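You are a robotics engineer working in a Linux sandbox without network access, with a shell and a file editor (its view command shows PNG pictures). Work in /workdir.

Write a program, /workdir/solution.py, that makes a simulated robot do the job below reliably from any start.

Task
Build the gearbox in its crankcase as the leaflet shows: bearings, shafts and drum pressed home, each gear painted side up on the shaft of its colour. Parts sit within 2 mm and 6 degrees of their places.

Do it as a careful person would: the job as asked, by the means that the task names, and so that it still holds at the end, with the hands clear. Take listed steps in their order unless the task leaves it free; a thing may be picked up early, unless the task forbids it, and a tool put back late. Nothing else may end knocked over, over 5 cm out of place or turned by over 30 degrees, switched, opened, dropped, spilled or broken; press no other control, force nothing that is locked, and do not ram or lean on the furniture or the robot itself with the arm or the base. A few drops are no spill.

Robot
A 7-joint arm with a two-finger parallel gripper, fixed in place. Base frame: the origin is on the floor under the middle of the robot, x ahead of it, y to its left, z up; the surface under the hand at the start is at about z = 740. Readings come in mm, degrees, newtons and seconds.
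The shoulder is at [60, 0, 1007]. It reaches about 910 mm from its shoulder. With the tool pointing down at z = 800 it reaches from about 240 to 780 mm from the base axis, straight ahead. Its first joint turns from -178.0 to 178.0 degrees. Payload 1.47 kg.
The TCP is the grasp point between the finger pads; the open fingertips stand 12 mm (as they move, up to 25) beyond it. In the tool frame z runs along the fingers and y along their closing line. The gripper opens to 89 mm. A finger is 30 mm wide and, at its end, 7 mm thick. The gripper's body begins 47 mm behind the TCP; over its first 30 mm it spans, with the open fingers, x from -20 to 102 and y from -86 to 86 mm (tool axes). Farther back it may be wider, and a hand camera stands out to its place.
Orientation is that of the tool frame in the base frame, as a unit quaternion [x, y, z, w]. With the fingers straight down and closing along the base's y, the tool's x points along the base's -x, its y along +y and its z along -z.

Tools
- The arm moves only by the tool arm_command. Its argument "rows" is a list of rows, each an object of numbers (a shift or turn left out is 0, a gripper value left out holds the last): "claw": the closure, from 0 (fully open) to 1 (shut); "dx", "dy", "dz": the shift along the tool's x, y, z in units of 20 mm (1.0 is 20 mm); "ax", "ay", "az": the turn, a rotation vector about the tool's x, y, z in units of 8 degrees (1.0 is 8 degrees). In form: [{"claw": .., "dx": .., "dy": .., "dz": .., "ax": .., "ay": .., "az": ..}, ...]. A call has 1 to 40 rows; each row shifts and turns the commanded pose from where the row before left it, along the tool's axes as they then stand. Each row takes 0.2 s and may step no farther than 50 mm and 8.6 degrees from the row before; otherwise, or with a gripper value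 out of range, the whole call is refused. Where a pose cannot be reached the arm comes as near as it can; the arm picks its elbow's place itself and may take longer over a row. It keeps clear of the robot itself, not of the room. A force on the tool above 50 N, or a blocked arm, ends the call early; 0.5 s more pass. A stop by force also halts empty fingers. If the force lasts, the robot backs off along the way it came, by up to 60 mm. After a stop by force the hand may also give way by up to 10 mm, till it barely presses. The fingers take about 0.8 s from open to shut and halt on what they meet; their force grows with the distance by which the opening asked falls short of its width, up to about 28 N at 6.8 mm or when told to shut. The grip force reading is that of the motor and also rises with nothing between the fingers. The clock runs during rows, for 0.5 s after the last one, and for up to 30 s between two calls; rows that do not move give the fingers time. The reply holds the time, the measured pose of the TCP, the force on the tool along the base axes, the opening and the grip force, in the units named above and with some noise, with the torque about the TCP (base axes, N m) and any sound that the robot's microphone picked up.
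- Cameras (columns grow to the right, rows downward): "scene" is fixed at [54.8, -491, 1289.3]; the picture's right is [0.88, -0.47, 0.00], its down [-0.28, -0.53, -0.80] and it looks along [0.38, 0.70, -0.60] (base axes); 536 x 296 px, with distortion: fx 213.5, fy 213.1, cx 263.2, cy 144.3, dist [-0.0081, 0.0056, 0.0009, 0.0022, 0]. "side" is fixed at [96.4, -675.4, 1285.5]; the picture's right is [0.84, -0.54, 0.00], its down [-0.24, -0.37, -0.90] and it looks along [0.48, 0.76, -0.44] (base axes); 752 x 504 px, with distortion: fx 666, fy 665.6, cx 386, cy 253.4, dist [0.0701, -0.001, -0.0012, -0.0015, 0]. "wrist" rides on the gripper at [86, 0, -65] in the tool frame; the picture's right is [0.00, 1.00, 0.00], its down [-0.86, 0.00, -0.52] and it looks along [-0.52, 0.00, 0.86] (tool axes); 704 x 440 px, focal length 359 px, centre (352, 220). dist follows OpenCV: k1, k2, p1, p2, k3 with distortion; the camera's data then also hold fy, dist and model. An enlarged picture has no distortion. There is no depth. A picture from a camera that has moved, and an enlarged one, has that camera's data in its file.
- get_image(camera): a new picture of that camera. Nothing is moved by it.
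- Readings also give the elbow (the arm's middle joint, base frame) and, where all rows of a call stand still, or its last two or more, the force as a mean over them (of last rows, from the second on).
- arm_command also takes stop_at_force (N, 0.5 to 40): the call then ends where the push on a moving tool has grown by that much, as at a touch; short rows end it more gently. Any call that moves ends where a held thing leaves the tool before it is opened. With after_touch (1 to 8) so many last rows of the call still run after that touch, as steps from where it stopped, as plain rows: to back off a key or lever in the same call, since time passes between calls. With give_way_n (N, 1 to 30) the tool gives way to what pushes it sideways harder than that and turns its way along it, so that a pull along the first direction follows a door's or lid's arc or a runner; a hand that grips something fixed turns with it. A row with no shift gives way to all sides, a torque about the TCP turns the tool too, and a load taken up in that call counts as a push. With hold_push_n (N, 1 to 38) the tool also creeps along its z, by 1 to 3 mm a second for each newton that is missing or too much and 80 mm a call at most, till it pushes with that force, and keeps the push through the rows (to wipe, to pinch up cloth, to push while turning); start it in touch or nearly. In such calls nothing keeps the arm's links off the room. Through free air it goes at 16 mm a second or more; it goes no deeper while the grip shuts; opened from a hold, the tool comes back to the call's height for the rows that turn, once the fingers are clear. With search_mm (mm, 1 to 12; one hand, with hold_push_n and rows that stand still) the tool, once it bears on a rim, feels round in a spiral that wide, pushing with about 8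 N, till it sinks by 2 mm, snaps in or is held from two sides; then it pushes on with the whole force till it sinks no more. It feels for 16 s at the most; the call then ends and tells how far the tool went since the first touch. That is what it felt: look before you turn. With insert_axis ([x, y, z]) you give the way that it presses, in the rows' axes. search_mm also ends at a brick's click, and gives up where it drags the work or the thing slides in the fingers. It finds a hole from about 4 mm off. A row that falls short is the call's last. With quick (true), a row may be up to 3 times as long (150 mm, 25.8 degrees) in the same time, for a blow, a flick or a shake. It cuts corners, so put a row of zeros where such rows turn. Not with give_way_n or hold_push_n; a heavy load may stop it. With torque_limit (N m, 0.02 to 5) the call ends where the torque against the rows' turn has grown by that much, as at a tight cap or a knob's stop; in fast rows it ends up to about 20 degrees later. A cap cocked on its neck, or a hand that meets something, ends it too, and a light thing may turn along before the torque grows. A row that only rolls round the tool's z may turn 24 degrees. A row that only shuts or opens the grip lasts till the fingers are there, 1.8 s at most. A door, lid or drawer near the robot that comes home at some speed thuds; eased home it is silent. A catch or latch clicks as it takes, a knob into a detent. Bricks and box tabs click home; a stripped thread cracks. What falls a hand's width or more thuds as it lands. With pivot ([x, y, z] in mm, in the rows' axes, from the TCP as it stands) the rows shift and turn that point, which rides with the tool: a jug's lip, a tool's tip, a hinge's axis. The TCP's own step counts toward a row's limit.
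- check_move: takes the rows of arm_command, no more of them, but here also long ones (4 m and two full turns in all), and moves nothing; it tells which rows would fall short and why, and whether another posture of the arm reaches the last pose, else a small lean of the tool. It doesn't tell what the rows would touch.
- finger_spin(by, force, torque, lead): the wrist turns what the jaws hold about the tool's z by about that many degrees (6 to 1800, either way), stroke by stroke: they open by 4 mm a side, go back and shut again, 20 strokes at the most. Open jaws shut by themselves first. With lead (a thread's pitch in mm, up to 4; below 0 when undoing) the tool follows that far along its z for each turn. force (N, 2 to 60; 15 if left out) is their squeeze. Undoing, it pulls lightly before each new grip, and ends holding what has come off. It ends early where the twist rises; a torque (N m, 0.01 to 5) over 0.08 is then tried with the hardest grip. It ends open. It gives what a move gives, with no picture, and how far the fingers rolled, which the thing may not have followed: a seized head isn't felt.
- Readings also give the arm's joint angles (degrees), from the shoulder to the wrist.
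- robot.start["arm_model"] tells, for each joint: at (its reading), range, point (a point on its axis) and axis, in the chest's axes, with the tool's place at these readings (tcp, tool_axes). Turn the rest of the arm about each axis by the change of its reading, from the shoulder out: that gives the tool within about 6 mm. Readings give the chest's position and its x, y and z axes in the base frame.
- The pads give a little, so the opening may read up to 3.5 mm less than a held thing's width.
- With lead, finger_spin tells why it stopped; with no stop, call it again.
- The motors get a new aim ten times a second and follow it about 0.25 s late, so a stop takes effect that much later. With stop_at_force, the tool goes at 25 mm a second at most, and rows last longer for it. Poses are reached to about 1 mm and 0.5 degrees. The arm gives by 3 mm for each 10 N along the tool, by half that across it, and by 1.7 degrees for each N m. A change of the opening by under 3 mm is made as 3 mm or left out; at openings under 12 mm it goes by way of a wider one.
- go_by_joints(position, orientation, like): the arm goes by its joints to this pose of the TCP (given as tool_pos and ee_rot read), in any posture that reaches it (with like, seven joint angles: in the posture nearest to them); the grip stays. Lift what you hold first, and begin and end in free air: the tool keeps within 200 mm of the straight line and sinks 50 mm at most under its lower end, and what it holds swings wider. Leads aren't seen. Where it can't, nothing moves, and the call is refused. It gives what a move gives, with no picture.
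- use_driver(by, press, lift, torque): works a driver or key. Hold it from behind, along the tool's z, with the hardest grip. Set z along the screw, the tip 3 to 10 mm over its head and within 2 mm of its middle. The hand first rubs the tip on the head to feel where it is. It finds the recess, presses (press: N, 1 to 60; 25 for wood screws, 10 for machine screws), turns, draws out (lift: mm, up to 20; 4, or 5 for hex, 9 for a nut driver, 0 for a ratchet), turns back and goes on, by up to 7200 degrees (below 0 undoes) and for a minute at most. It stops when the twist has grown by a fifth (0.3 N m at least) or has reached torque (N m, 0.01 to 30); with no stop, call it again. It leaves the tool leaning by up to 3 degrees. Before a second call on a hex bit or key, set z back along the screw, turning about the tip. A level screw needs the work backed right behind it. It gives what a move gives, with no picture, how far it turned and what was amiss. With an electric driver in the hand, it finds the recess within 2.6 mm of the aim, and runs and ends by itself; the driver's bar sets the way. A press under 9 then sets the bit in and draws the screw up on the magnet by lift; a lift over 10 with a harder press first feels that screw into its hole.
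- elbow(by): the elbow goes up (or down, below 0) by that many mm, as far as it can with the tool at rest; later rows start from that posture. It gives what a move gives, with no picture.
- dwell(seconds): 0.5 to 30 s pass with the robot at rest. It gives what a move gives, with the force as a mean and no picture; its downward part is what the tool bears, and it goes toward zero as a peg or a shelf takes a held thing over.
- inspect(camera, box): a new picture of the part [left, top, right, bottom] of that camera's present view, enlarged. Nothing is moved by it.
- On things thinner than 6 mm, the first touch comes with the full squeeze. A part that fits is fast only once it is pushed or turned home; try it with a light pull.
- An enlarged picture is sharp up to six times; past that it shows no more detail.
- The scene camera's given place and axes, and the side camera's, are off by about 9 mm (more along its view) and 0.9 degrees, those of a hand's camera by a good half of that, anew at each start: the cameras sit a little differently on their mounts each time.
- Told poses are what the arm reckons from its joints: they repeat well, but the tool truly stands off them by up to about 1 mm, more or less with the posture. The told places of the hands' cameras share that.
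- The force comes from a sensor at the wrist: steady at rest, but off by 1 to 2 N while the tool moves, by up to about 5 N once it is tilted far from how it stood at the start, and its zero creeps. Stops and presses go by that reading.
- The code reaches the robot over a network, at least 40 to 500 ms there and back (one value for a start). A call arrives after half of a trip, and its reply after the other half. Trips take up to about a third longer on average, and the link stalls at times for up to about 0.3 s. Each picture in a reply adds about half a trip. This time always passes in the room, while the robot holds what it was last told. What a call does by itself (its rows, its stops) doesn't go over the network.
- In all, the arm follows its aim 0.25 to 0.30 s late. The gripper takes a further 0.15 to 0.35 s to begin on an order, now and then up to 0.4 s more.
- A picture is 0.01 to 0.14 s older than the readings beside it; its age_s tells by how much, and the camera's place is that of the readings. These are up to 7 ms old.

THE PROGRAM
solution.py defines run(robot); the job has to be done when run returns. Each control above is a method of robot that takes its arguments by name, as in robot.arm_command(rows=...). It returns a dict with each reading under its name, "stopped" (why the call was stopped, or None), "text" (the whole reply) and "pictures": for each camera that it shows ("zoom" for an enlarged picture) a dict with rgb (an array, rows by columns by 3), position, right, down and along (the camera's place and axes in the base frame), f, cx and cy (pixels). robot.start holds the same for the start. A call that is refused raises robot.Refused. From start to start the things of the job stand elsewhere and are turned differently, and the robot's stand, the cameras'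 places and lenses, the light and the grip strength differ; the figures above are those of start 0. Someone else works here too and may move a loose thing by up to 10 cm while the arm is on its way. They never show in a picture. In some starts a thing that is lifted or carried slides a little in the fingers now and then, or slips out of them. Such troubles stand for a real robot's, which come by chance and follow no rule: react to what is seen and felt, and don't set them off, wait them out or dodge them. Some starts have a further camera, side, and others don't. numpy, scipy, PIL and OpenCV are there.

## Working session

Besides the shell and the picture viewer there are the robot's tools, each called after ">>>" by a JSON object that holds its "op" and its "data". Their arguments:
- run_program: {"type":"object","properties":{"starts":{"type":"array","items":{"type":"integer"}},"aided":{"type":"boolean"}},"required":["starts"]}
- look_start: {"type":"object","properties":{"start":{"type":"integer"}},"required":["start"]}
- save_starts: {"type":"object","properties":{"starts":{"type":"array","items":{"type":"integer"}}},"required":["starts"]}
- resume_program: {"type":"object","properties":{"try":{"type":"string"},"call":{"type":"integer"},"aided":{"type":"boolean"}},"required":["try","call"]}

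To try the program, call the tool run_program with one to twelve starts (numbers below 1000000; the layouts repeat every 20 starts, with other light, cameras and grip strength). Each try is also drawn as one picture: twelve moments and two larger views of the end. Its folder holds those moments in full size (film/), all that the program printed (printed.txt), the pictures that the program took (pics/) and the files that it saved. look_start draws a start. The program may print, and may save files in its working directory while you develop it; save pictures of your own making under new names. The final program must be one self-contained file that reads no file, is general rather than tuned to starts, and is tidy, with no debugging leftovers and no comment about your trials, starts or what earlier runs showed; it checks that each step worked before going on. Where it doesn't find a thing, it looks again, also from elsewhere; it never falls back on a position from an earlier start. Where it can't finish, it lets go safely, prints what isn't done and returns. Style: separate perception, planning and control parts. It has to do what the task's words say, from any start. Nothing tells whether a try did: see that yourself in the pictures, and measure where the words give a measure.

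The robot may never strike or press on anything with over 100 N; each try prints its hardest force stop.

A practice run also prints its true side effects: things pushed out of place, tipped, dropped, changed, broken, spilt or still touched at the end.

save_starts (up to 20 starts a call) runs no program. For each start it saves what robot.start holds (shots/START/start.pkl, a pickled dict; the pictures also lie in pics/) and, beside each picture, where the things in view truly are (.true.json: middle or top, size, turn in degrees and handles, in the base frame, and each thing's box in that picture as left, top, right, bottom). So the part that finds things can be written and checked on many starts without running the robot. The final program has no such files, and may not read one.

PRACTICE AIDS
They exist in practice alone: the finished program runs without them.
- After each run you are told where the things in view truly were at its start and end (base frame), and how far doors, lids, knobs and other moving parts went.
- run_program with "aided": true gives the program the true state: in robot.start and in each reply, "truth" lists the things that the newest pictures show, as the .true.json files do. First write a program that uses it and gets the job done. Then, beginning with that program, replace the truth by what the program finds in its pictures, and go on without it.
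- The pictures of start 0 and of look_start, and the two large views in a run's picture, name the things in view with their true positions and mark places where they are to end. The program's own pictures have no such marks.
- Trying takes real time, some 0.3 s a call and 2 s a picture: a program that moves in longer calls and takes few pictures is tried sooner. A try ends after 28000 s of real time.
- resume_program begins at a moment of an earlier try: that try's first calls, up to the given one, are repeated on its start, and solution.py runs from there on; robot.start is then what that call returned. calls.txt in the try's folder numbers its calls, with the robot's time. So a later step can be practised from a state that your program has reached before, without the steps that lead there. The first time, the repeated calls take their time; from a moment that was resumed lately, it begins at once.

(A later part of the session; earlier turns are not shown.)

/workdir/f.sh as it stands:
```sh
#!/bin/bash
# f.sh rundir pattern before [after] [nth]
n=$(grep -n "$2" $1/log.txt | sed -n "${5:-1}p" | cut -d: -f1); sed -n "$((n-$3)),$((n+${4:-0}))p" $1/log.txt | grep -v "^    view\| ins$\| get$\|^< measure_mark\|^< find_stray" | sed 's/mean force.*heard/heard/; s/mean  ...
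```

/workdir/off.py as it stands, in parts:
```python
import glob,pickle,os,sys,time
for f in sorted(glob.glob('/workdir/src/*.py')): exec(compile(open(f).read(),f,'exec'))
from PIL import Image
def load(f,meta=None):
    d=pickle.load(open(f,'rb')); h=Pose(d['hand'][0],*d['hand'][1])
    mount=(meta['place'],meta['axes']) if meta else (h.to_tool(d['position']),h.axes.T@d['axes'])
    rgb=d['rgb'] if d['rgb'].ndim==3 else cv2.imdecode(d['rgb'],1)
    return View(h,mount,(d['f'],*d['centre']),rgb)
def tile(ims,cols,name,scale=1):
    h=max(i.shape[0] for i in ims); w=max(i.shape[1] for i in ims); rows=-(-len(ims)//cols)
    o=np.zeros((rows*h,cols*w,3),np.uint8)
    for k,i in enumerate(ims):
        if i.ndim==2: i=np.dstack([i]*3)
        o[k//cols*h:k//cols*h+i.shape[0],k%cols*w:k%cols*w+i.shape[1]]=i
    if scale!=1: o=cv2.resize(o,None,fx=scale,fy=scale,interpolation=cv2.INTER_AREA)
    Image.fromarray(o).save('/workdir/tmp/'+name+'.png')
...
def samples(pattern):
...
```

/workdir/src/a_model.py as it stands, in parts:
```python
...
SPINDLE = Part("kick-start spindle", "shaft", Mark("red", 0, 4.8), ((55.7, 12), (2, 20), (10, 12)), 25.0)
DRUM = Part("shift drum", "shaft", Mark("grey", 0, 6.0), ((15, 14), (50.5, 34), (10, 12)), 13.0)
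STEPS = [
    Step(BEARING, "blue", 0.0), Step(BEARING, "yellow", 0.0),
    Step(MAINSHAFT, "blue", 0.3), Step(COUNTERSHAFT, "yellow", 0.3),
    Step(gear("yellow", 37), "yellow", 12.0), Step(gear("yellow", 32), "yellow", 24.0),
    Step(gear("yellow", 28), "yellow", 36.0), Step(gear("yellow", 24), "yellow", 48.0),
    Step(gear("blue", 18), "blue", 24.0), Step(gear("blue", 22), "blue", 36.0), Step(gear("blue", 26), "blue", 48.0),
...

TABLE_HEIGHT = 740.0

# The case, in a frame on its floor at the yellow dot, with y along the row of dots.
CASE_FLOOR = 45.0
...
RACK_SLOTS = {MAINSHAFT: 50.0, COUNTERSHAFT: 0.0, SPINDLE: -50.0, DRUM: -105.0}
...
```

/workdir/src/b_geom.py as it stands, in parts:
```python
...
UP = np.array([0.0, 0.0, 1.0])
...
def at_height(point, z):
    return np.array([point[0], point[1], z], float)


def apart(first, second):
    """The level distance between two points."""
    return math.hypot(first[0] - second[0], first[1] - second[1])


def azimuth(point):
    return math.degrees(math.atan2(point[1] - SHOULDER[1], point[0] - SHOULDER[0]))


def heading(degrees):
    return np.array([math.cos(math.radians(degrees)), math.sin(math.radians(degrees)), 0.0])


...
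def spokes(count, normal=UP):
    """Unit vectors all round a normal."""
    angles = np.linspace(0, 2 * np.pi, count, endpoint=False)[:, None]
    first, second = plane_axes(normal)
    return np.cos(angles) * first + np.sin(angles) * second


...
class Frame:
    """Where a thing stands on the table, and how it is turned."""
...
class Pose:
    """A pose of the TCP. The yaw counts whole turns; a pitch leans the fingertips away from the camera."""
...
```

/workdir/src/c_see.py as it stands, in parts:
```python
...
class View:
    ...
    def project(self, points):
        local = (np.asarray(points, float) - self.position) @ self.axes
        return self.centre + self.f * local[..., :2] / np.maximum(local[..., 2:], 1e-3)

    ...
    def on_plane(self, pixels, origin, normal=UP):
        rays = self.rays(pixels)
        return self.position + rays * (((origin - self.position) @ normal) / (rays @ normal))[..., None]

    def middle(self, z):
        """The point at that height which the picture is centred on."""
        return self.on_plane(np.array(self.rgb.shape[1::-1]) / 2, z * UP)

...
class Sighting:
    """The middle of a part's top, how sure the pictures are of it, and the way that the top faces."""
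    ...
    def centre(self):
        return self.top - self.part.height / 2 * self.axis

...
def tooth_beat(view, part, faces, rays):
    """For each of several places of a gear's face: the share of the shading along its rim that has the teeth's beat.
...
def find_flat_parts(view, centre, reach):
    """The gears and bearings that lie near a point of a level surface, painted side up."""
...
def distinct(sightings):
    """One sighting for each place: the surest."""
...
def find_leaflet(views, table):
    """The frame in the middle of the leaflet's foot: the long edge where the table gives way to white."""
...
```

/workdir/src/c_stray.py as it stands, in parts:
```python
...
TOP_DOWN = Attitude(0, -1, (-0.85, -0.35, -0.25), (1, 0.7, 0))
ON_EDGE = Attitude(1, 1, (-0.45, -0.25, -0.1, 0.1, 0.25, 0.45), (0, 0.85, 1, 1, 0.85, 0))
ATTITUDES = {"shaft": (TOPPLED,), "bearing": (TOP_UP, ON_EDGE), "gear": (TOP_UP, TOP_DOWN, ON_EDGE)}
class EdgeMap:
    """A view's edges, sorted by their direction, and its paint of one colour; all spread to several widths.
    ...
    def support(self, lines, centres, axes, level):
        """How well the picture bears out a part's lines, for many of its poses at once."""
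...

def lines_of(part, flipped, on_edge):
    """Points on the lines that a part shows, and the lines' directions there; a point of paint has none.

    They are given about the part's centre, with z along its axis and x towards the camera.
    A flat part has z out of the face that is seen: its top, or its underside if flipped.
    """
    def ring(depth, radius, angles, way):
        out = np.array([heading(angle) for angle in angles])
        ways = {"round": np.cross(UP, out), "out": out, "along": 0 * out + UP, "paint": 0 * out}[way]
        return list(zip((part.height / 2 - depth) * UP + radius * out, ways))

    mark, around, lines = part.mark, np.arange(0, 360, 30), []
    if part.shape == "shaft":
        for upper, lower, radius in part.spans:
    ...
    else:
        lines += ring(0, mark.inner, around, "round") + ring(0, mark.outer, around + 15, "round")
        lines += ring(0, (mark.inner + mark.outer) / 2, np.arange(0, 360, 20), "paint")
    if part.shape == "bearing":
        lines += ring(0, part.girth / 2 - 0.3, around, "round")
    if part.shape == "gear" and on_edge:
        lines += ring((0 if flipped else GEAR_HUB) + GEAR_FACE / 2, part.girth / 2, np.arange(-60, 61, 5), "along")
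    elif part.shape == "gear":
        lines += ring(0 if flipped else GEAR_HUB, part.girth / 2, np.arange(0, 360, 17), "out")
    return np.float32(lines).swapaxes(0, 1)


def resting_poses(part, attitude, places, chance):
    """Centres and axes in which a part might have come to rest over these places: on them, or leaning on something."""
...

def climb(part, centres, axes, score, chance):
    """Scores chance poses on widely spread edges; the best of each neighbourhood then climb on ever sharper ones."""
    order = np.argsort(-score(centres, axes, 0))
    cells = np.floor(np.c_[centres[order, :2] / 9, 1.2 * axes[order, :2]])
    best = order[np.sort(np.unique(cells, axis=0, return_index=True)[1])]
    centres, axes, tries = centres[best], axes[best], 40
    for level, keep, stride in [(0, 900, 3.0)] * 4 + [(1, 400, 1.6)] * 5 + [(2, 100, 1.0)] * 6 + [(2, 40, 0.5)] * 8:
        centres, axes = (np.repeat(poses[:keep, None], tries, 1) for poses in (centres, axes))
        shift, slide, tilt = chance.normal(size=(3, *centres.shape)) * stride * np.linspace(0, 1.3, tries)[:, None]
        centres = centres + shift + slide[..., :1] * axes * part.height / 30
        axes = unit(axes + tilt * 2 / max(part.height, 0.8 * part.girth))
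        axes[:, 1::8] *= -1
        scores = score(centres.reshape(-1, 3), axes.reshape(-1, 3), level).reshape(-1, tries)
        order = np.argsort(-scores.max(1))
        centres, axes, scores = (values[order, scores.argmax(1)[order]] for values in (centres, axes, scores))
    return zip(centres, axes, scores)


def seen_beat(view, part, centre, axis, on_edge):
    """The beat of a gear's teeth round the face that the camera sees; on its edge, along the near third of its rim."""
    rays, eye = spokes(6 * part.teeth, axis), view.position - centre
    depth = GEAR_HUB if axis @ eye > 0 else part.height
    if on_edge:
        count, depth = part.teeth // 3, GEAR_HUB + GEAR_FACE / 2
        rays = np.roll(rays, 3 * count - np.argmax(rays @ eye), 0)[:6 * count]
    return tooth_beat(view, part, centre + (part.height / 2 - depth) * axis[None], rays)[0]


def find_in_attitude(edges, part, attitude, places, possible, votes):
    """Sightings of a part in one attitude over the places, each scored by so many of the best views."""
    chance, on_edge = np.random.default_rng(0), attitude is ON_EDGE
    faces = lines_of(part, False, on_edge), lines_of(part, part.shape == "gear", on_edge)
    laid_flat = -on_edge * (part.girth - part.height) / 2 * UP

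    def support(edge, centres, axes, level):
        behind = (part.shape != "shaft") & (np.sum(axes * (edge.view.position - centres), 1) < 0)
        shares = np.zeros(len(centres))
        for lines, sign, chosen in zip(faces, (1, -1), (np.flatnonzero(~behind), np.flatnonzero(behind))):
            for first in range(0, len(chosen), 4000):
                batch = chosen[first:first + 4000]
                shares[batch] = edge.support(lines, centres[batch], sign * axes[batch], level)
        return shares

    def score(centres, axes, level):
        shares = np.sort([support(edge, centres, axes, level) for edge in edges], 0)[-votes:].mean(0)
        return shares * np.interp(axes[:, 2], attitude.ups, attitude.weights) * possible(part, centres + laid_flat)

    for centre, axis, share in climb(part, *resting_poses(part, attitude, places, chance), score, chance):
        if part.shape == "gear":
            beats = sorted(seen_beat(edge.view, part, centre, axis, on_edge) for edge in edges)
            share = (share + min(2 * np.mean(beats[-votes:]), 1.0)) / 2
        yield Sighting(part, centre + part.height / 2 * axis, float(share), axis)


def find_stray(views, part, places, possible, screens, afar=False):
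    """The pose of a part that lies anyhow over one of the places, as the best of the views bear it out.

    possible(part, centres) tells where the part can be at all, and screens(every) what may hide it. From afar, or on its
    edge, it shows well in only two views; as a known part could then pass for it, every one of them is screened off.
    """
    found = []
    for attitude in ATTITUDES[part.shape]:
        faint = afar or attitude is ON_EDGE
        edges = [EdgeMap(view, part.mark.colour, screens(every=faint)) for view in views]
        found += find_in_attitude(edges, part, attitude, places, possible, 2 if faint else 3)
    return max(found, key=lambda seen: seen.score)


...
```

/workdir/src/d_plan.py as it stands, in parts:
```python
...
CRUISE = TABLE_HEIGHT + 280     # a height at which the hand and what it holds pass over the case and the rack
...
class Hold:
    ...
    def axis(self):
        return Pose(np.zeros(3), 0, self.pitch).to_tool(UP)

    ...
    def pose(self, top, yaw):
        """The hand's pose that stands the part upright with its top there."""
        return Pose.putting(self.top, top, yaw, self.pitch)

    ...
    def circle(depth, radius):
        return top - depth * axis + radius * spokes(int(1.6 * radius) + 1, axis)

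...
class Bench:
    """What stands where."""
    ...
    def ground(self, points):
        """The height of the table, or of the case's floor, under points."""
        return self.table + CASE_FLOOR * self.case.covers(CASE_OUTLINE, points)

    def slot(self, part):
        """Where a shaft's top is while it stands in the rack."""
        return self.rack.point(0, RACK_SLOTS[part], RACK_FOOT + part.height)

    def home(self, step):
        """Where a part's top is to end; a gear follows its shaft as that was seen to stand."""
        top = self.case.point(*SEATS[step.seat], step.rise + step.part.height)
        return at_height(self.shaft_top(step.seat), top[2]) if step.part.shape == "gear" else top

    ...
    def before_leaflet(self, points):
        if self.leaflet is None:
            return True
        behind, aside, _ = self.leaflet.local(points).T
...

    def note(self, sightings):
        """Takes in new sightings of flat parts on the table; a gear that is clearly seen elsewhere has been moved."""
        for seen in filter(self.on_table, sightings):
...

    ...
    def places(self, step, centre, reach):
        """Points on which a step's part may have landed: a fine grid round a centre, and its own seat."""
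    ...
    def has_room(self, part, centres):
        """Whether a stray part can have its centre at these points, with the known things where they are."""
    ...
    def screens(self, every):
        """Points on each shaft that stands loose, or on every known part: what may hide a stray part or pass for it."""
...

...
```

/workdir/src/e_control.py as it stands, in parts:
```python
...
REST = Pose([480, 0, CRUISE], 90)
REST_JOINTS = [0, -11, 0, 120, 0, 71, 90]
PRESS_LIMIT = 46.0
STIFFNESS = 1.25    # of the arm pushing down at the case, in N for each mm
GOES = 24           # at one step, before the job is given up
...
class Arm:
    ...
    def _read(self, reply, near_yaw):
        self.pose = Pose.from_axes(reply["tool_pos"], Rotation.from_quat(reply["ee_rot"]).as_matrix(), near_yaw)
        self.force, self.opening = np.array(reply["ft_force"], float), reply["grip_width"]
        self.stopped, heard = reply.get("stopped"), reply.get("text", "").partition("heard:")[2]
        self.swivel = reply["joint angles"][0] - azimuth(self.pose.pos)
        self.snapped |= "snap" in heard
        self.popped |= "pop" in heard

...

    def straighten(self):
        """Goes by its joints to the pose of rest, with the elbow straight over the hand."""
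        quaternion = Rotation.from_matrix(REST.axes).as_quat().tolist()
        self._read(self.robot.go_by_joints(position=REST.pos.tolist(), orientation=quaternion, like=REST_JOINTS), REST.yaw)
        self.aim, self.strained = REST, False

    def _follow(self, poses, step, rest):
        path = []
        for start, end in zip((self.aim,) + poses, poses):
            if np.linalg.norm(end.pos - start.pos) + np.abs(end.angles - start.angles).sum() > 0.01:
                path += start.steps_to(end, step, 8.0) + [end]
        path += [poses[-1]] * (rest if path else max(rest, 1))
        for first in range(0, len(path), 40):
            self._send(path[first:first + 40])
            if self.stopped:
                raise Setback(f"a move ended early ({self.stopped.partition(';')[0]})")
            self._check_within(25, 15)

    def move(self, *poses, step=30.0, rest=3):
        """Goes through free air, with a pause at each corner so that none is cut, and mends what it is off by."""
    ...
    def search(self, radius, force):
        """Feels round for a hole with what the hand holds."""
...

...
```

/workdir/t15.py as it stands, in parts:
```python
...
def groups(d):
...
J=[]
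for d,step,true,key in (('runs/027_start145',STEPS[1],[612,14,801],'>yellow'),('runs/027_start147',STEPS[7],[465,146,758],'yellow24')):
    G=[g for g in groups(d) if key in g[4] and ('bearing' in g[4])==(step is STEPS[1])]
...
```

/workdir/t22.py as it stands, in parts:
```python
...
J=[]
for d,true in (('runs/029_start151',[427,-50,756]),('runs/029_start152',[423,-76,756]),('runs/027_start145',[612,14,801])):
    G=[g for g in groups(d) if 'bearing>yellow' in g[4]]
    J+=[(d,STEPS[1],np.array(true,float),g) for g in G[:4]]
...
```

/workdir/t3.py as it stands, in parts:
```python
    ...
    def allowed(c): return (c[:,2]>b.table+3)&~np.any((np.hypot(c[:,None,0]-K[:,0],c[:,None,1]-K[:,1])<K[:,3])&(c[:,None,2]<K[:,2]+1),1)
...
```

```bash
cd /workdir && python3 - <<'E'
s=open('src/e_control.py').read()
s=s.replace('''REST_JOINTS = [0, -11, 0, 120, 0, 71, 90]
''','''REST_JOINTS = [0, -11, 0, 120, 0, 71, 90]
STRETCHED = Pose([660, 0, CRUISE + 60], 90, 0, -60)     # the hand in line with the forearm, where the wrist can turn over
''')
s=s.replace('''        self.swivel = reply["joint angles"][0] - azimuth(self.pose.pos)
''','''        self.swivel, self.wrist_bend = reply["joint angles"][0] - azimuth(self.pose.pos), reply["joint angles"][5]
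''')
old=s[s.index('    def straighten(self):'):s.index('    def _follow(')]
new='''    def straighten(self):
        """Goes to the pose of rest, with the elbow straight over the hand and the wrist bent forwards."""
        if self.wrist_bend < 0:
            self.move(STRETCHED)
            self._go_by_joints(STRETCHED)
            self.move(REST)
        self._go_by_joints(REST)
        self.strained = False

    def _go_by_joints(self, pose):
        quaternion = Rotation.from_matrix(pose.axes).as_quat().tolist()
        try:
            self._read(self.robot.go_by_joints(position=pose.pos.tolist(), orientation=quaternion, like=REST_JOINTS), pose.yaw)
            self.aim = pose
        except self.robot.Refused as reason:
            print(f"The arm keeps its posture: {reason}.")

'''
s=s.replace(old,new)
open('src/e_control.py','w').write(s)
E
cat > t24.py <<'E'
exec(open('t15.py').read().split('def one')[0])
def views(d,g): return [load([f for f in glob.glob(d+'/v*_*.pkl') if int(re.search(r'v(\d+)_',f)[1])==n][0]) for n in g[3]]
d='runs/030_start152'; G=[g for g in groups(d) if 'blue18' in g[4]]
if __name__=='__main__':
  ims=[]
  for g in [g for g in G if g[0]=='wide'][:3]:
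    for v in views(d,g):
        p=v.project(np.array([526,-307,750.])).astype(int)
        if 0<p[0]<704 and 0<p[1]<440: print(g[3][0],p); ims.append(np.pad(v.rgb,((60,60),(60,60),(0,0)))[p[1]+20:p[1]+100,p[0]+10:p[0]+110])
  tile(ims,4,'a',2.5)
E
python3 t24.py; grep -n "INJECT" runs/030_start152/log.txt; ./f.sh runs/030_start152 INJECT 0 22 3 | cut -c1-140; grep "^< take_stock" runs/030_start152/log.txt | tail -9 | head -2 | sed 's/S(main.*drum[^)]*)//' | cut -c1-420
```

```text
112 [351  53]
112 [340 229]
122 [278  52]
122 [273 228]
128 [396 230]
128 [417  53]
141:INJECT
428:INJECT
771:INJECT
INJECT
> park 
  #433 1105  n12 P[514.3,-329.1,779.8][54,-0.1,-0.1] F [-0.5,-0.2,0.3] w 26.50 J16/33  
  #434 1108 stop_a=3 n15 P[514.4,-329.5,765.4][54,-0.1,-0.1] F [-0.7,0.4,2.6] w 26.50 J16/34 
  #435 1110  n4 P[514.2,-329.5,764.5][54,-0.1,-0.1] F [-0.5,-0.3,0.4] w 33.30 J16/34  
  #436 1113  n12 P[507.3,-337.8,773.2][54,33,0] F [0.1,-0.5,0.6] w 33.30 J-8/38 
> grip  S(blue18 [513,-329.2,744.6] 1.00 ax[0,0,-1]) G(P[509.5,-334,769.1][54,33,0] o33 c0) 4 4
  #437 1115  n5 P[510.3,-333.7,773.1][54.1,33,0] F [0,-0.8,0.4] w 33.30 J-8/38  
  #438 1116 stop_a=6 n1 P[510.2,-334.1,769.6][54.1,33,0] F [0,-0.7,0.4] w 33.30 J-8/38 
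  #439 1118  n4 P[510.1,-334.1,769.5][54,33,0] F [-0.1,-0.6,0.5] w 26.50 J-8/38  
  #440 1120 stop_a=15 n7 P[510.1,-334,795.9][54.1,33,0] F [-0.2,-0.5,0.2] w 26.50 J-7/35 
< grip None H([12.03,0,29.03] p-147 q1)
  #441 1124  n19 P[527.8,-308.6,778.6][54,-57,-0.1] F [-0.2,0.4,0.6] w 26.50 J45/56  
  #442 1128 stop_a=3 n15 P[528.1,-308.8,764.6][54,-57,-0.1] F [0,0.3,0.6] w 26.50 J45/57 
  #443 1130  n4 P[528,-308.8,764.7][54,-57,-0.1] F [-0.1,0.4,0.9] w 33.30 J45/57  
< park RAISED Setback('stood on edge')
  #444 1132  n6 P[527.7,-308.5,814.4][54,-57,-0.1] F [-0.5,0.5,0.6] w 33.30 J47/52  
> recover 
  #445 1133  n4 P[527.7,-308.5,814.4][54,-57,-0.1] F [-0.4,0.4,0.5] w 33.30 J47/52  
  #446 1135 stop_a=25 n7 P[527.9,-308.8,841.2][54,-56.9,-0.2] F [-0.1,0.5,0.5] w 33.30 J48/49 
> hunt  blue18>blue
> examine  blue18>blue [700,200,750] 130
  #447 1141  n23 P[479.8,-0.8,1020][90.1,0.2,0] F [0,-0.2,0.6] w 33.30 J37/-13  

< take_stock F([740.37,-190.49,738.6] -0.38) F([862.11,59.36,738.6] 5.00) [S(kick-start spindle [740.0,-240.5,777.0] 1.00) S(shift drum [739.7,-295.5,780.9] 1.00) S(red20 [671.0,-294.9,744.6] 0.67) S(blue26 [757.5,-62.1,744.6] 0.85) S(blue22 [649.4,228.6,744.6] 0.99)]
< take_stock F([740.37,-190.49,738.6] -0.38) F([862.11,59.36,738.6] 5.00) [S(kick-start spindle [740.0,-240.5,777.0] 1.00) S(shift drum [739.7,-295.5,780.9] 1.00) S(red20 [670.6,-295.5,744.6] 0.62) S(blue26 [757.0,-62.1,744.6] 0.87) S(blue22 [649.2,228.3,744.6] 0.95)]
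```

View /workdir/tmp/a.png

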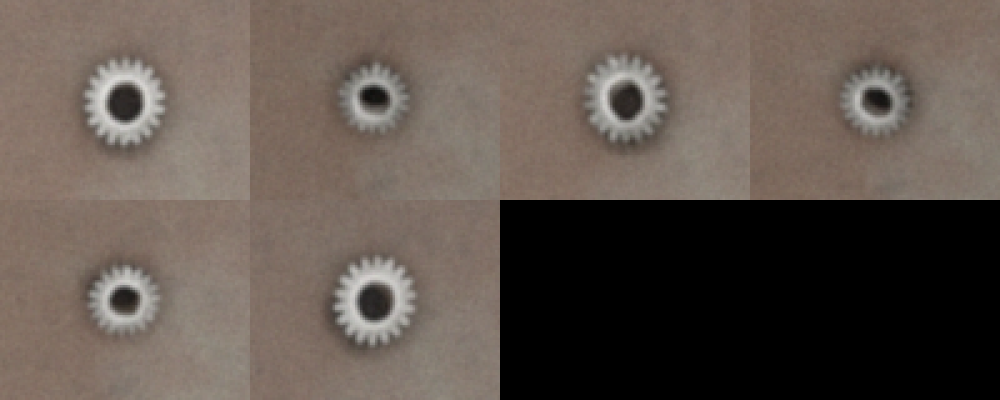

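```bash
cd /workdir && sed -n '/def has_room/,/def obstacles/p' src/d_plan.py; cat > t25.py <<'E'
exec(open('t24.py').read().split('if __name__')[0])
def bench():
    b=Bench(Frame(np.array([602.3,37.3,783.6]),0)); b.rack=Frame(np.array([740,-190,738.6]),0); b.leaflet=Frame(np.array([862,59,738.6]),5)
    for s in STEPS[:8]: b.fitted[s]=Sighting(s.part,b.home(s))
    b.loose=[Sighting(p,b.slot(p)) for p in (SPINDLE,DRUM)]+[Sighting(STEPS[k].part,np.array([*c,750.6])) for k,c in ((12,(671,-295)),(10,(757,-62)),(9,(649,228)))]
    return b
true=np.array([526,-307,744.6])
def one(a):
    cv2.setNumThreads(1); g,att,near=a; b=bench(); vs=views(d,g); step=STEPS[8]
    edges=[EdgeMap(v,'blue',b.screens(every=True)) for v in vs]
    pl=b.places(step,at_height(true,738),30) if near else b.places(step,np.array([600,0,0.]),520)
    s=max(find_in_attitude(edges,step.part,ATTITUDES['gear'][att],pl,b.has_room,2),key=lambda s:s.score)
    return g[3][0],att,near,s.centre.round(),round(s.score,2),s.axis.round(2)
if __name__=='__main__':
  W=[g for g in G if g[0]=='wide'][:2]
  with Pool(2) as p:
    for o in p.map(one,[(g,a,n) for g in W for a,n in ((1,1),(1,0),(0,0),(2,0))],1): print(*o)
E
time python3 t25.py
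```

```text
    def has_room(self, part, centres):
        """Whether a stray part can have its centre at these points, with the known things where they are."""
        free = (centres[:, 2] > self.ground(centres) + 2) & self.before_leaflet(centres - 8 * heading(0))
        for seen in self.loose + list(self.fitted.values()):
            if part.shape == "shaft" or seen.part.shape != "shaft":
                gap = seen.part.girth / 2 + (0 if part.shape == "shaft" else 0.3 * part.girth)
                distance = np.hypot(*(centres - seen.centre)[:, :2].T)
                free &= (distance > gap) | (centres[:, 2] > seen.top[2] + np.where(distance < 8, 4, 1))
        return free

    def screens(self, every):
        """Points on each shaft that stands loose, or on every known part: what may hide a stray part or pass for it."""
        known = self.loose + list(self.fitted.values()) if every else [seen for seen in self.loose if seen.part.shape == "shaft"]
        return [outline(seen) for seen in known]

    def obstacles(self, without=None, case=True):
112 1 1 [ 526. -308.  742.] 0.7 [-0.01 -0.01 -1.  ]
112 1 0 [246. 111. 752.] 0.43 [ 0.71 -0.   -0.7 ]
112 0 0 [227. 133. 749.] 0.43 [-0.71  0.01  0.71]
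112 2 0 [ 528. -302.  750.] 0.31 [ 0.86 -0.52  0.02]
122 1 1 [ 525. -308.  748.] 0.51 [-0.24 -0.14 -0.96]
122 1 0 [192. 156. 760.] 0.4 [ 0.71 -0.01 -0.7 ]
122 0 0 [166. 182. 751.] 0.41 [-0.71  0.02  0.7 ]
122 2 0 [ 530. -305.  751.] 0.32 [ 0.39 -0.92  0.02]
real	1m24.745s
user	2m44.369s
sys	0m2.268s
```

```bash
cd /workdir && cat > t26.py <<'E'
exec(open('t25.py').read().split('def one(a)')[0])
W=[g for g in G if g[0]=='wide']; vs=views(d,W[0]); ims=[]
for v in vs[3:5]:
    im=v.rgb.copy()
    for q in ([246,111,752],[192,156,760],[283,155,800],[242,269,753]):
        p=v.project(np.array(q,float)).astype(int); cv2.circle(im,tuple(map(int,p)),12,(255,0,0),1)
    ims.append(im)
tile(ims,2,'a',0.8)
E
python3 t26.py
```

```text
(no output)
```

View /workdir/tmp/a.png

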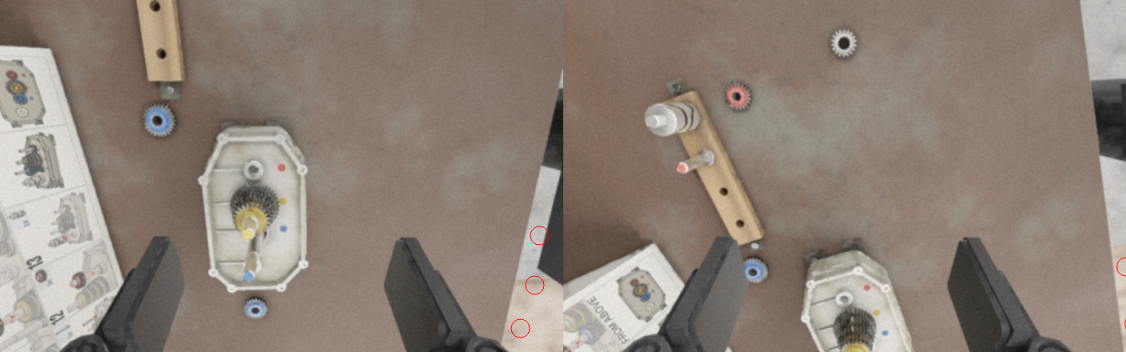

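```bash
cd /workdir && cat > t27.py <<'E'
exec(open('t25.py').read().split('def one(a)')[0])
W=[g for g in G if g[0]=='wide']; vs=views(d,W[0])
v=vs[4]; print([v.on_plane(np.array(p)/0.8,np.array([0,0,738.6]),UP).round() for p in ((1080-563,2),(1121-563,345))])
import json
for f in sorted(glob.glob('shots/*/pics/*scene.true.json'))[:20:4]:
    t=json.load(open(f)); t=t if isinstance(t,list) else t.get('things',t)
    print([(x['name'],x.get('centre') or x.get('top'),x['size']) for x in t if 'table' in x['name'] or 'bench' in x['name']],end=' ')
b=bench(); step=STEPS[8]; part=step.part
for g in W[:3]:
    edges=[EdgeMap(v,'blue',b.screens(every=True)) for v in views(d,g)]
    c,a=resting_poses(part,TOP_DOWN,b.places(step,np.array([600,0,0.]),520),np.random.default_rng(0))
    L=lines_of(part,True,False)
    sh=np.array([np.concatenate([e.support(L,c[k:k+4000],-a[k:k+4000],0) for k in range(0,len(c),4000)]) for e in edges])
    s=np.sort(sh,0)[-2:].mean(0)*np.interp(a[:,2],TOP_DOWN.ups,TOP_DOWN.weights)*b.has_room(part,c)
    order=np.argsort(-s); cells=np.floor(np.c_[c[order,:2]/9,1.2*a[order,:2]]); best=order[np.sort(np.unique(cells,axis=0,return_index=True)[1])]
    hit=np.linalg.norm(c[best]-true,axis=1)<5; r=np.argmax(hit); print('rank',r,round(s[best[r]],2),'top',round(s[best[0]],2),'rank x>290',(c[best[:r],0]>290).sum())
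    t,n=np.unique(np.floor(c[best[:r],:2]/100)*100,axis=0,return_counts=True); print([(t[k].tolist(),int(n[k])) for k in np.argsort(-n)[:6]])
E
python3 t27.py
```

```text
[array([ 253., -256.,  739.]), array([256., 272., 739.])]
[] [] [] [] [] rank 107 0.65 top 0.77 rank x>290 99
[([600.0, -100.0], 39), ([500.0, -400.0], 10), ([800.0, 100.0], 10), ([700.0, -100.0], 9), ([700.0, -200.0], 7), ([800.0, -200.0], 6)]
rank 13 0.71 top 0.75 rank x>290 13
[([600.0, -100.0], 9), ([800.0, -100.0], 2), ([600.0, 0.0], 1), ([700.0, -200.0], 1)]
rank 39 0.67 top 0.71 rank x>290 39
[([600.0, -100.0], 19), ([500.0, -400.0], 7), ([700.0, -100.0], 4), ([600.0, 0.0], 3), ([800.0, 0.0], 2), ([700.0, -200.0], 2)]
```

```bash
cd /workdir && cp -r src old/src_030 && python3 - <<'E'
s=open('src/c_stray.py').read()
old=s[s.index('def climb('):s.index('        centres, axes = (np.repeat(poses[:keep')]
new='''def leaders(centres, axes, scores, size):
    """The best pose of each neighbourhood of that size, in the order of their scores."""
    order = np.argsort(-scores)
    cells = np.floor(np.c_[centres[order, :2] / size, axes[order, :2] * 11 / size])
    best = order[np.sort(np.unique(cells, axis=0, return_index=True)[1])]
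    return centres[best], axes[best], scores[best]


def climb(part, centres, axes, score, chance):
    """Scores chance poses on widely spread edges; the best of each neighbourhood then climb on ever sharper ones."""
    centres, axes, scores = leaders(centres, axes, score(centres, axes, 0), 9)
    tries = 40
    for level, keep, stride in [(0, 900, 3.0)] * 4 + [(1, 400, 1.6)] * 5 + [(2, 100, 1.0)] * 6 + [(2, 40, 0.5)] * 8:
'''
s=s.replace(old,new)
old=s[s.index('        order = np.argsort(-scores.max(1))'):s.index('    return zip(centres, axes, scores)')]
s=s.replace(old,'''        best = np.arange(len(scores)), scores.argmax(1)
        centres, axes, scores = leaders(centres[best], axes[best], scores[best], 2 * stride + 1)
''')
open('src/c_stray.py','w').write(s)
s=open('src/a_model.py').read()
s=s.replace("TABLE_HEIGHT = 740.0\n","TABLE_HEIGHT = 740.0\nTABLE_FRONT = 255.0     # the x of its edge next to the robot\n")
open('src/a_model.py','w').write(s)
s=open('src/d_plan.py').read()
s=s.replace("""        free = (centres[:, 2] > self.ground(centres) + 2) & self.before_leaflet(centres - 8 * heading(0))
""","""        free = (centres[:, 2] > self.ground(centres) + 2) & self.before_leaflet(centres - 8 * heading(0))
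        free &= centres[:, 0] > TABLE_FRONT + 15
""")
open('src/d_plan.py','w').write(s)
E
sed -i 's/\[:2\]$/[:3]/; s/((1,1),(1,0),(0,0),(2,0))/((1,1),(1,0),(0,0))/' t25.py; time python3 t25.py
```

```text
112 1 1 [ 524. -309.  742.] 0.47 [-0.4  -0.37 -0.84]
112 1 0 [283. 111. 789.] 0.44 [ 0.71 -0.   -0.71]
112 0 0 [300. 185. 798.] 0.4 [-0.73  0.01  0.68]
122 1 1 [ 528. -307.  748.] 0.42 [ 0.28  0.01 -0.96]
122 1 0 [843. 102. 746.] 0.39 [-0.74 -0.05 -0.67]
122 0 0 [853. 135. 750.] 0.39 [0.76 0.02 0.65]
128 1 1 [ 524. -307.  741.] 0.41 [-0.38 -0.04 -0.92]
128 1 0 [282. 202. 756.] 0.42 [ 0.68 -0.01 -0.73]
128 0 0 [865.  42. 747.] 0.33 [0.86 0.1  0.5 ]
real	1m32.594s
user	3m0.916s
sys	0m2.456s
```

```bash
cd /workdir && sed -i 's/^TOP_DOWN = .*/TOP_DOWN = Attitude(0, -1, (-0.998, -0.98, -0.85, -0.35, -0.25), (1, 0.88, 0.85, 0.7, 0))/' src/c_stray.py && sed -i 's/((1,1),(1,0),(0,0))/((1,1),(1,0))/' t25.py; time python3 t25.py
```

```text
112 1 1 [ 527. -306.  742.] 0.57 [-0.02  0.05 -1.  ]
112 1 0 [ 527. -306.  746.] 0.47 [-0.03  0.05 -1.  ]
122 1 1 [ 527. -307.  745.] 0.51 [-0.07 -0.   -1.  ]
122 1 0 [279. 194. 765.] 0.34 [ 0.81 -0.   -0.59]
128 1 1 [ 528. -306.  746.] 0.38 [ 0.05 -0.01 -1.  ]
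128 1 0 [273. 209. 748.] 0.37 [ 0.68 -0.   -0.73]
real	0m39.382s
user	1m15.509s
sys	0m1.623s
```

```bash
cd /workdir && cat > t28.py <<'E'
exec(open('t25.py').read().split('def one(a)')[0])
W=[g for g in G if g[0]=='wide']; part=STEPS[8].part; c=np.array([[526.3,-306.7,744.8]])
def ring(r,way):
    out=np.array([heading(a) for a in np.arange(0,360,7)]); return np.float32([6*UP+r*out,np.cross(UP,out) if way=='r' else out])
print(np.arange(5,15.1,.75))
for g in W[:3]:
  for v in views(d,g):
    p=v.project(c[0])
    if 0<p[0]<704 and 0<p[1]<440:
        e=EdgeMap(v,'blue',[])
        print(*[w+' '+' '.join('%2d'%(99*e.support(ring(r,w),c,UP[None],2)[0]) for r in np.arange(5,15.1,.75)) for w in 'ro'],'beat',[round(seen_beat(v,part,c[0]+o,-UP,False),2) for o in ([0,0,0],[1,0,0],[0,1,0],[-1,0,0],[0,-1,0])])
E
python3 t28.py; sed -n '/^def tooth_beat/,/^def /p' src/c_see.py
```

```text
[ 5.    5.75  6.5   7.25  8.    8.75  9.5  10.25 11.   11.75 12.5  13.25
 14.   14.75]
r 50 82 93 87 69 47 45 51 46 43 43 60 67 65 o  0  0  0  0  0  0  0  1  2  3  5  3  2  0 beat [np.float32(0.87), np.float32(0.45), np.float32(0.16), np.float32(0.2), np.float32(0.43)]
r 64 77 79 76 68 70 69 73 73 69 59 54 47 46 o  2  2  4  5  6  5  3  2  1  0  0  0  0  1 beat [np.float32(0.19), np.float32(0.05), np.float32(0.05), np.float32(0.03), np.float32(0.54)]
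r 57 81 89 88 78 68 70 71 64 51 49 52 58 53 o  0  0  0  0  0  0  0  0  2  6  9 10 10 10 beat [np.float32(0.55), np.float32(0.09), np.float32(0.01), np.float32(0.38), np.float32(0.57)]
r 65 84 88 84 72 64 65 71 75 71 65 61 61 55 o  0  0  1  2  3  6  5  3  1  0  1  2  3  5 beat [np.float32(0.41), np.float32(0.16), np.float32(0.0), np.float32(0.1), np.float32(0.6)]
r 72 79 83 74 70 65 59 58 56 57 56 58 61 59 o  0  0  0  0  1  2  2  2  1  1  0  0  0  0 beat [np.float32(0.27), np.float32(0.13), np.float32(0.02), np.float32(0.03), np.float32(0.68)]
r 46 82 91 86 66 46 40 43 43 41 46 55 60 56 o  0  0  0  0  2  3  3  1  2  2  3  2  1  2 beat [np.float32(0.76), np.float32(0.62), np.float32(0.1), np.float32(0.05), np.float32(0.45)]
def tooth_beat(view, part, faces, rays):
    """For each of several places of a gear's face: the share of the shading along its rim that has the teeth's beat.

    The rays point at the rim, six to a tooth.
    """
    shading = view.sample("grey", faces[:, None] + (part.girth / 2 + 0.2) * rays)
    power = np.abs(np.fft.rfft(np.nan_to_num(shading - np.roll(shading, 2, 1)))) ** 2
    return power[:, len(rays) // 6] / (power.sum(1) + 6 * len(rays) ** 2)


def sight_gear(view, part, near):
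```

```bash
cd /workdir && python3 - <<'E'
s=open('src/c_stray.py').read()
s=s.replace('''def climb(part, centres, axes, score, chance):
''','''def climb(part, centres, axes, score, chance, afar):
''')
s=s.replace('''    tries = 40
    for level, keep, stride in [(0, 900, 3.0)] * 4 + [(1, 400, 1.6)] * 5 + [(2, 100, 1.0)] * 6 + [(2, 40, 0.5)] * 8:
''','''    tries, last = 40, [(2, 400, 1.0)] * 4 if afar else [(2, 100, 1.0)] * 6 + [(2, 40, 0.5)] * 8
    for level, keep, stride in [(0, 900, 3.0)] * 4 + [(1, 400, 1.6)] * 5 + last:
''')
s=s.replace('''def seen_beat(view, part, centre, axis, on_edge):
    """The beat of a gear's teeth round the face that the camera sees; on its edge, along the near third of its rim."""
''','''def seen_beat(view, part, centre, axis, on_edge, afar):
    """The beat of a gear's teeth round the face that the camera sees; on its edge, along the near third of its rim."""
''')
s=s.replace('''    return tooth_beat(view, part, centre + (part.height / 2 - depth) * axis[None], rays)[0]
''','''    shifts = np.concatenate([np.zeros((1, 3))] + [radius * spokes(8, axis) for radius in (0.9, 1.8) if afar])
    return tooth_beat(view, part, centre + (part.height / 2 - depth) * axis + shifts, rays).max()
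''')
s=s.replace('''def find_in_attitude(edges, part, attitude, places, possible, votes):
    """Sightings of a part in one attitude over the places, each scored by so many of the best views."""
''','''def find_in_attitude(edges, part, attitude, places, possible, afar):
    """Sightings of a part in one attitude over the places, each scored by the best of the views."""
''')
s=s.replace('''    faces = lines_of(part, False, on_edge), lines_of(part, part.shape == "gear", on_edge)
''','''    faces = lines_of(part, False, on_edge, afar), lines_of(part, part.shape == "gear", on_edge, afar)
    votes = 2 if afar or on_edge else 3
''')
s=s.replace("score, chance):\n        if part.shape","score, chance, afar):\n        if part.shape").replace("centre, axis, on_edge) for edge","centre, axis, on_edge, afar) for edge")
s=s.replace('''        faint = afar or attitude is ON_EDGE
        edges = [EdgeMap(view, part.mark.colour, screens(every=faint)) for view in views]
        found += find_in_attitude(edges, part, attitude, places, possible, 2 if faint else 3)
''','''        edges = [EdgeMap(view, part.mark.colour, screens(every=afar or attitude is ON_EDGE)) for view in views]
        found += find_in_attitude(edges, part, attitude, places, possible, afar)
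''')
s=s.replace("def lines_of(part, flipped, on_edge):","def lines_of(part, flipped, on_edge, afar):")
s=s.replace('''np.arange(0, 360, 17), "out")''','''np.arange(0, 360, 17), "round" if afar else "out")''')
s=s.replace('''    A flat part has z out of the face that is seen: its top, or its underside if flipped.
''','''    A flat part has z out of the face that is seen: its top, or its underside if flipped. From afar, teeth blur into a rim.
''')
open('src/c_stray.py','w').write(s)
E
cat > t29.py <<'E'
exec(open('t25.py').read().split('true=np')[0])
def bench_for(d,step,vs):
    b=Bench(Frame(np.array([602.3,37.3,784.3]),0)); b.rack=Frame(np.array([740,-190,739.3]),0); b.leaflet=find_leaflet(vs,739.3)
    for s in STEPS[:STEPS.index(step)]: b.fitted[s]=Sighting(s.part,b.home(s))
    b.loose=[Sighting(p,b.slot(p)) for p in RACK_SLOTS if all(s.part!=p for s in b.fitted)]
    b.note(reversed(distinct([seen for view in vs for seen in find_flat_parts(view, view.middle(b.table), 330) if seen.part!=step.part])))
    return b
def one(a):
    cv2.setNumThreads(1); d,step,true,g=a; vs=views(d,g); b=bench_for(d,step,vs); t0=time.time(); o=[]
    edges=[EdgeMap(v,step.part.mark.colour,b.screens(every=True)) for v in vs]
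    F=[s for att in ATTITUDES[step.part.shape] for s in find_in_attitude(edges,step.part,att,b.places(step,np.array([600,0,0.]),520),b.has_room,True)]
    T=max([s.score for s in F if apart(s.centre,true)<25],default=0); f=max([s for s in F if apart(s.centre,true)>=25],key=lambda s:s.score)
    return d[-9:],step.part.name[:11],'true %.2f false %.2f'%(T,f.score),f.centre.round(),f.axis.round(1),'%ds'%(time.time()-t0)
J=[]
for d,k,key,true in (('030_start152',8,'blue18',[526,-307]),('030_start152',4,'yellow37',[512,380]),('030_start151',4,'yellow37',[396,122]),('030_start152',1,'bearing>y',[431,-77]),('027_start145',1,'bearing>y',[612,14]),('027_start147',7,'yellow24',[465,146])):
    d='runs/'+d; J+=[(d,STEPS[k],np.array([*true,750.]),g) for g in [g for g in groups(d) if key in g[4] and g[0]=='wide'][:3 if k in(8,4,7) else 2]]
with Pool(2) as p:
    for o in p.map(one,J,1): print(*o)
E
time python3 t29.py
```

```text
_start152 blue gear w true 0.85 false 0.48 [634. 221. 762.] [0.9 0.3 0.2] 81s
_start152 blue gear w true 0.87 false 0.39 [849. 102. 758.] [0.8 0.  0.7] 81s
_start152 blue gear w true 0.85 false 0.53 [636. 222. 763.] [1.  0.3 0. ] 73s
_start152 yellow gear true 0.44 false 0.37 [854. 131. 750.] [0.8 0.1 0.6] 77s
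_start152 yellow gear true 0.49 false 0.38 [857. 129. 747.] [0.7 0.1 0.7] 77s
_start152 yellow gear true 0.45 false 0.43 [276. 217. 767.] [-0.7  0.   0.7] 79s
_start151 yellow gear true 0.59 false 0.41 [884. 123. 766.] [ 0.8 -0.   0.6] 67s
_start152 bearing true 0.58 false 0.52 [280. 270. 761.] [-0.7  0.   0.7] 44s
_start152 bearing true 0.75 false 0.52 [853. 133. 749.] [0.8 0.1 0.7] 35s
_start145 bearing true 0.66 false 0.55 [276. 137. 773.] [-0.7  0.   0.7] 38s
_start145 bearing true 0.73 false 0.52 [270. -53. 757.] [-0.8  0.   0.6] 43s
_start147 yellow gear true 0.73 false 0.50 [599. -49. 795.] [ 0.9 -0.4 -0.1] 72s
_start147 yellow gear true 0.63 false 0.55 [466. 110. 796.] [-0.2  1.  -0. ] 65s
_start147 yellow gear true 0.73 false 0.45 [603. 334. 776.] [-0.2  1.  -0.1] 31s
real	7m46.156s
user	15m14.328s
sys	0m7.853s
```

```bash
cd /workdir && sed -n 30,50p off.py; cat t17.py | head -24; ls runs/*/drop*.meta | wc -l; ls runs/*/drop*.meta | cut -d/ -f2 | uniq -c | tr '\n' ' '
```

```text
            if part.shape=='shaft': return t['name']==part.name
            if part is BEARING: return 'bearing' in t['name'] and all(np.linalg.norm(np.array(t['centre'])[:2]-p[:2])>5 for k,p in m['loose'] if k=='bearing') and tuple(t['centre']) not in old
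            names={37:'biggest yellow',32:'big yellow',28:'small yellow',24:'smallest yellow',18:'small blue',22:'medium blue',26:'big blue',20:'red'}
            return t['name'].startswith(names[part.teeth]+'-')
        ts=[t for t in m['truth'] if is_it(t)]
        m.update(part=part,t=ts[-1] if ts else None,files=sorted(glob.glob(d+'/v*_%s.pkl'%n)),id=d[5:8]+'_'+d.split('start')[1]+'_'+n[4:]); out.append(m)
    return out
src=open('t3.py').read().split("    s=find_stray")[0]+'''    edges=[EdgeMap(v,m['part'].mark.colour,b.screens()) for v in vs]; c=np.array(t['centre']); out=[]
    for a in ATTITUDES[m['part'].shape]:
        s=max(find_in_attitude(edges,m['part'],a,P,lambda p,c:allowed(c),2 if a is ON_EDGE else 3),key=lambda s:s.score)
        out.append('%.2f(%d)'%(s.score,np.linalg.norm(s.centre-c)))
    return m['id'][4:],m['part'].name[:4],t['tilt'],*out
'''
exec(src)
S=[m for m in samples('runs/01[34]_*') if m['t'] and m['files'] and m['part'].shape!='shaft']
with Pool(2) as p:
    for o in p.imap(one,S): print(*o,flush=True)
97
      8 013_start41       6 013_start42       6 013_start43       8 013_start44       8 013_start45       8 013_start46       8 013_start47       6 014_start21       6 014_start22       9 014_start23       6 014_start24       6 014_start25       6 014_start26       6 014_start28 
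```

```bash
cd /workdir && cat t3.py; sed -i "s#/workdir/src/\*.py#'+os.environ.get('SRC','/workdir/src')+'/*.py#" off.py; head -2 off.py
```

```text
exec(open('off.py').read())
from multiprocessing import Pool
def bench_from(m):
    b=Bench(Frame(*m['case'])); b.rack=Frame(*m['rack']); b.loose=[Sighting(PARTS[n],t) for n,t in m['loose']]; b.fitted={STEPS[k]:Sighting(STEPS[k].part,t) for k,t in m['fitted']}
    return b
OLD=pickle.load(open('tmp/strays0.pkl','rb'))
def one(m):
    cv2.setNumThreads(1)
    b=bench_from(m); vs=[load(f) for f in m['files']]; t=m['t']; t0=time.time()
    known=[np.array(x['centre']) for x in m['truth'] if x is not t and x['centre']!=t['centre']]
    rng=np.random.default_rng(1); N=200000
    P=m['here']+np.c_[rng.uniform(-130,130,(N,2)),np.zeros(N)]
    ins=b.case.covers(CASE_OUTLINE,P); P[:,2]=np.where(ins,b.case.origin[2],b.table)
    K=[]
    for x in m['truth']:
        if x['centre']==t['centre'] or x['name']=='leaflet': continue
        c=np.array(x['centre']); sz=x['size']
        if 60<x['tilt']<120:
            tp,ax=min(OLD.values(),key=lambda e:abs(np.linalg.norm(e[0]-c)-40)+np.linalg.norm(np.cross(e[0]-c,e[1])))
            K+=[[*(c+d*ax)[:2],c[2]+8,10] for d in range(-40,41,10)]
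        elif sz[2]<20 or m['part'].shape=='shaft': K.append([*c[:2],c[2]+sz[2]/2,sz[0]/2+(0 if m['part'].shape=='shaft' else 0.3*m['part'].girth)])
    K=np.array(K)
    def allowed(c): return (c[:,2]>b.table+3)&~np.any((np.hypot(c[:,None,0]-K[:,0],c[:,None,1]-K[:,1])<K[:,3])&(c[:,None,2]<K[:,2]+1),1)
    s=find_stray(vs,m['part'],P,allowed); dt=time.time()-t0
    c=np.array(t['centre'])
    P2=P[np.hypot(*(P-c)[:,:2].T)>max(m['part'].height,m['part'].girth)*0.7+20]; al=allowed
    s2=s if os.environ.get('Q') else find_stray(vs,m['part'],P2,lambda x:al(x)&(np.hypot(*(x-c)[:,:2].T)>max(m['part'].height,m['part'].girth)*0.7+20))
    return m['id'][4:],m['part'].name[:19].replace(' gear with',''),'%.2f/%.2f'%(s.score,s2.score),np.round(s.centre-c).astype(int).tolist(),'tilt %.0f/%d'%(math.degrees(math.acos(s.axis[2])),t['tilt']),int(apart(c,m['here'])),'%.2f %.2f'%(s.raw,s.beat) if hasattr(s,'raw') else '',s.top,s.axis
S=[m for m in samples('runs/01[34]_*') if m['t'] and m['files'] and (len(sys.argv)<2 or m['id'][4:] in sys.argv[1:])]
with Pool(os.cpu_count()) as p: R=p.map(one,S,1)
for r in R:
    if np.abs(r[3]).max()>2 or r[1][:3] in('yel','blu') or os.environ.get('V'): print(*r[:-2])
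for k in sorted({r[1] for r in R}):
    if k[:3] not in('yel','blu'): print(k,*sorted(r[2].replace('0.','') for r in R if r[1]==k and np.abs(r[3]).max()<=3))
pickle.dump({r[0]:r[-2:] for r in R},open('tmp/strays.pkl','wb'))
import glob,pickle,os,sys,time
for f in sorted(glob.glob(''+os.environ.get('SRC','/workdir/src')+'/*.py')): exec(compile(open(f).read(),f,'exec'))
```

```bash
cd /workdir && cat > t30.py <<'E'
src=open('t3.py').read().split("    s=find_stray")[0].replace("N=200000","N=200000")+'''    c=np.array(t['centre'])
    s=find_stray(vs,m['part'],P,lambda p,c:allowed(c),b.screens)
    return m['id'][4:],m['part'].name[:4],t['tilt'],round(s.score,2),round(float(np.linalg.norm(s.centre-c)),1),round(math.degrees(math.acos(s.axis[2])))
'''
exec(src)
S=[m for m in samples('runs/01[34]_*') if m['t'] and m['files']]
with Pool(2) as p: pickle.dump(p.map(one,S,1),open('tmp/'+sys.argv[1]+'.pkl','wb'))
E
nproc; (python3 t30.py new; SRC=/workdir/old/src_030 python3 t30.py old) > tmp/t30.log 2>&1; cat tmp/t30.log | tail -5
```

```text
2
Still running in the background as job /tmp/bash_jobs.1000/4725373d80ca (pid 8732).
```

```bash
cd /workdir && cat tmp/t30.log; python3 - <<'E'
import pickle,numpy as np
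N,O=[pickle.load(open('tmp/%s.pkl'%n,'rb')) for n in('new','old')]
print(len(N),'mean score',np.mean([x[3] for x in N]),np.mean([x[3] for x in O]),'err<3',sum(x[4]<3 for x in N),sum(x[4]<3 for x in O))
for n,o in zip(N,O):
    if abs(n[3]-o[3])>0.035 or abs(n[4]-o[4])>1 or abs(n[5]-o[5])>4 or n[4]>=3: print(*n,'| old',*o[3:])
E
```

```text
51 mean score 0.7762745098039217 0.7878431372549021 err<3 47 49
45_8 kick 0 0.69 3.1 0 | old 0.69 2.2 0
23_3 yell 167 0.55 1.9 173 | old 0.64 1.5 167
23_5 blue 169 0.5 20.6 96 | old 0.65 0.7 171
23_7 blue 0 0.82 2.8 7 | old 0.86 1.3 4
24_5 kick 94 0.56 463.5 104 | old 0.57 461.8 107
25_3 main 93 0.49 162.6 89 | old 0.49 169.8 86
```

```bash
cd /workdir && sed -i 's/^TOP_DOWN = .*/TOP_DOWN = Attitude(0, -1, (-0.85, -0.35, -0.25), (1, 0.7, 0))/' src/c_stray.py && sed "s/^with Pool(2).*/S=[m for m in S if m['id'][4:] in('23_3','23_5','23_7','45_8')]\nwith Pool(2) as p: print(*p.map(one,S,1),sep='\\\\n')/" t30.py > t31.py && python3 t31.py; sed 's/p.map(one,J,1)/p.map(one,J[:6],1)/' t29.py > t32.py; python3 t32.py
```

```text
('45_8', 'kick', 0, 0.69, 3.1, 0)
('23_3', 'yell', 167, 0.61, 1.0, 163)
('23_5', 'blue', 169, 0.59, 2.3, 170)
('23_7', 'blue', 0, 0.82, 2.8, 7)
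_start152 blue gear w true 0.86 false 0.48 [634. 221. 762.] [0.9 0.3 0.2] 62s
_start152 blue gear w true 0.87 false 0.39 [849. 102. 758.] [0.8 0.  0.7] 62s
_start152 blue gear w true 0.87 false 0.53 [636. 222. 763.] [1.  0.3 0. ] 62s
_start152 yellow gear true 0.44 false 0.41 [277. 118. 756.] [ 0.7 -0.  -0.7] 63s
_start152 yellow gear true 0.49 false 0.38 [857. 129. 747.] [0.7 0.1 0.7] 64s
_start152 yellow gear true 0.45 false 0.43 [276. 217. 767.] [-0.7  0.   0.7] 63s
```

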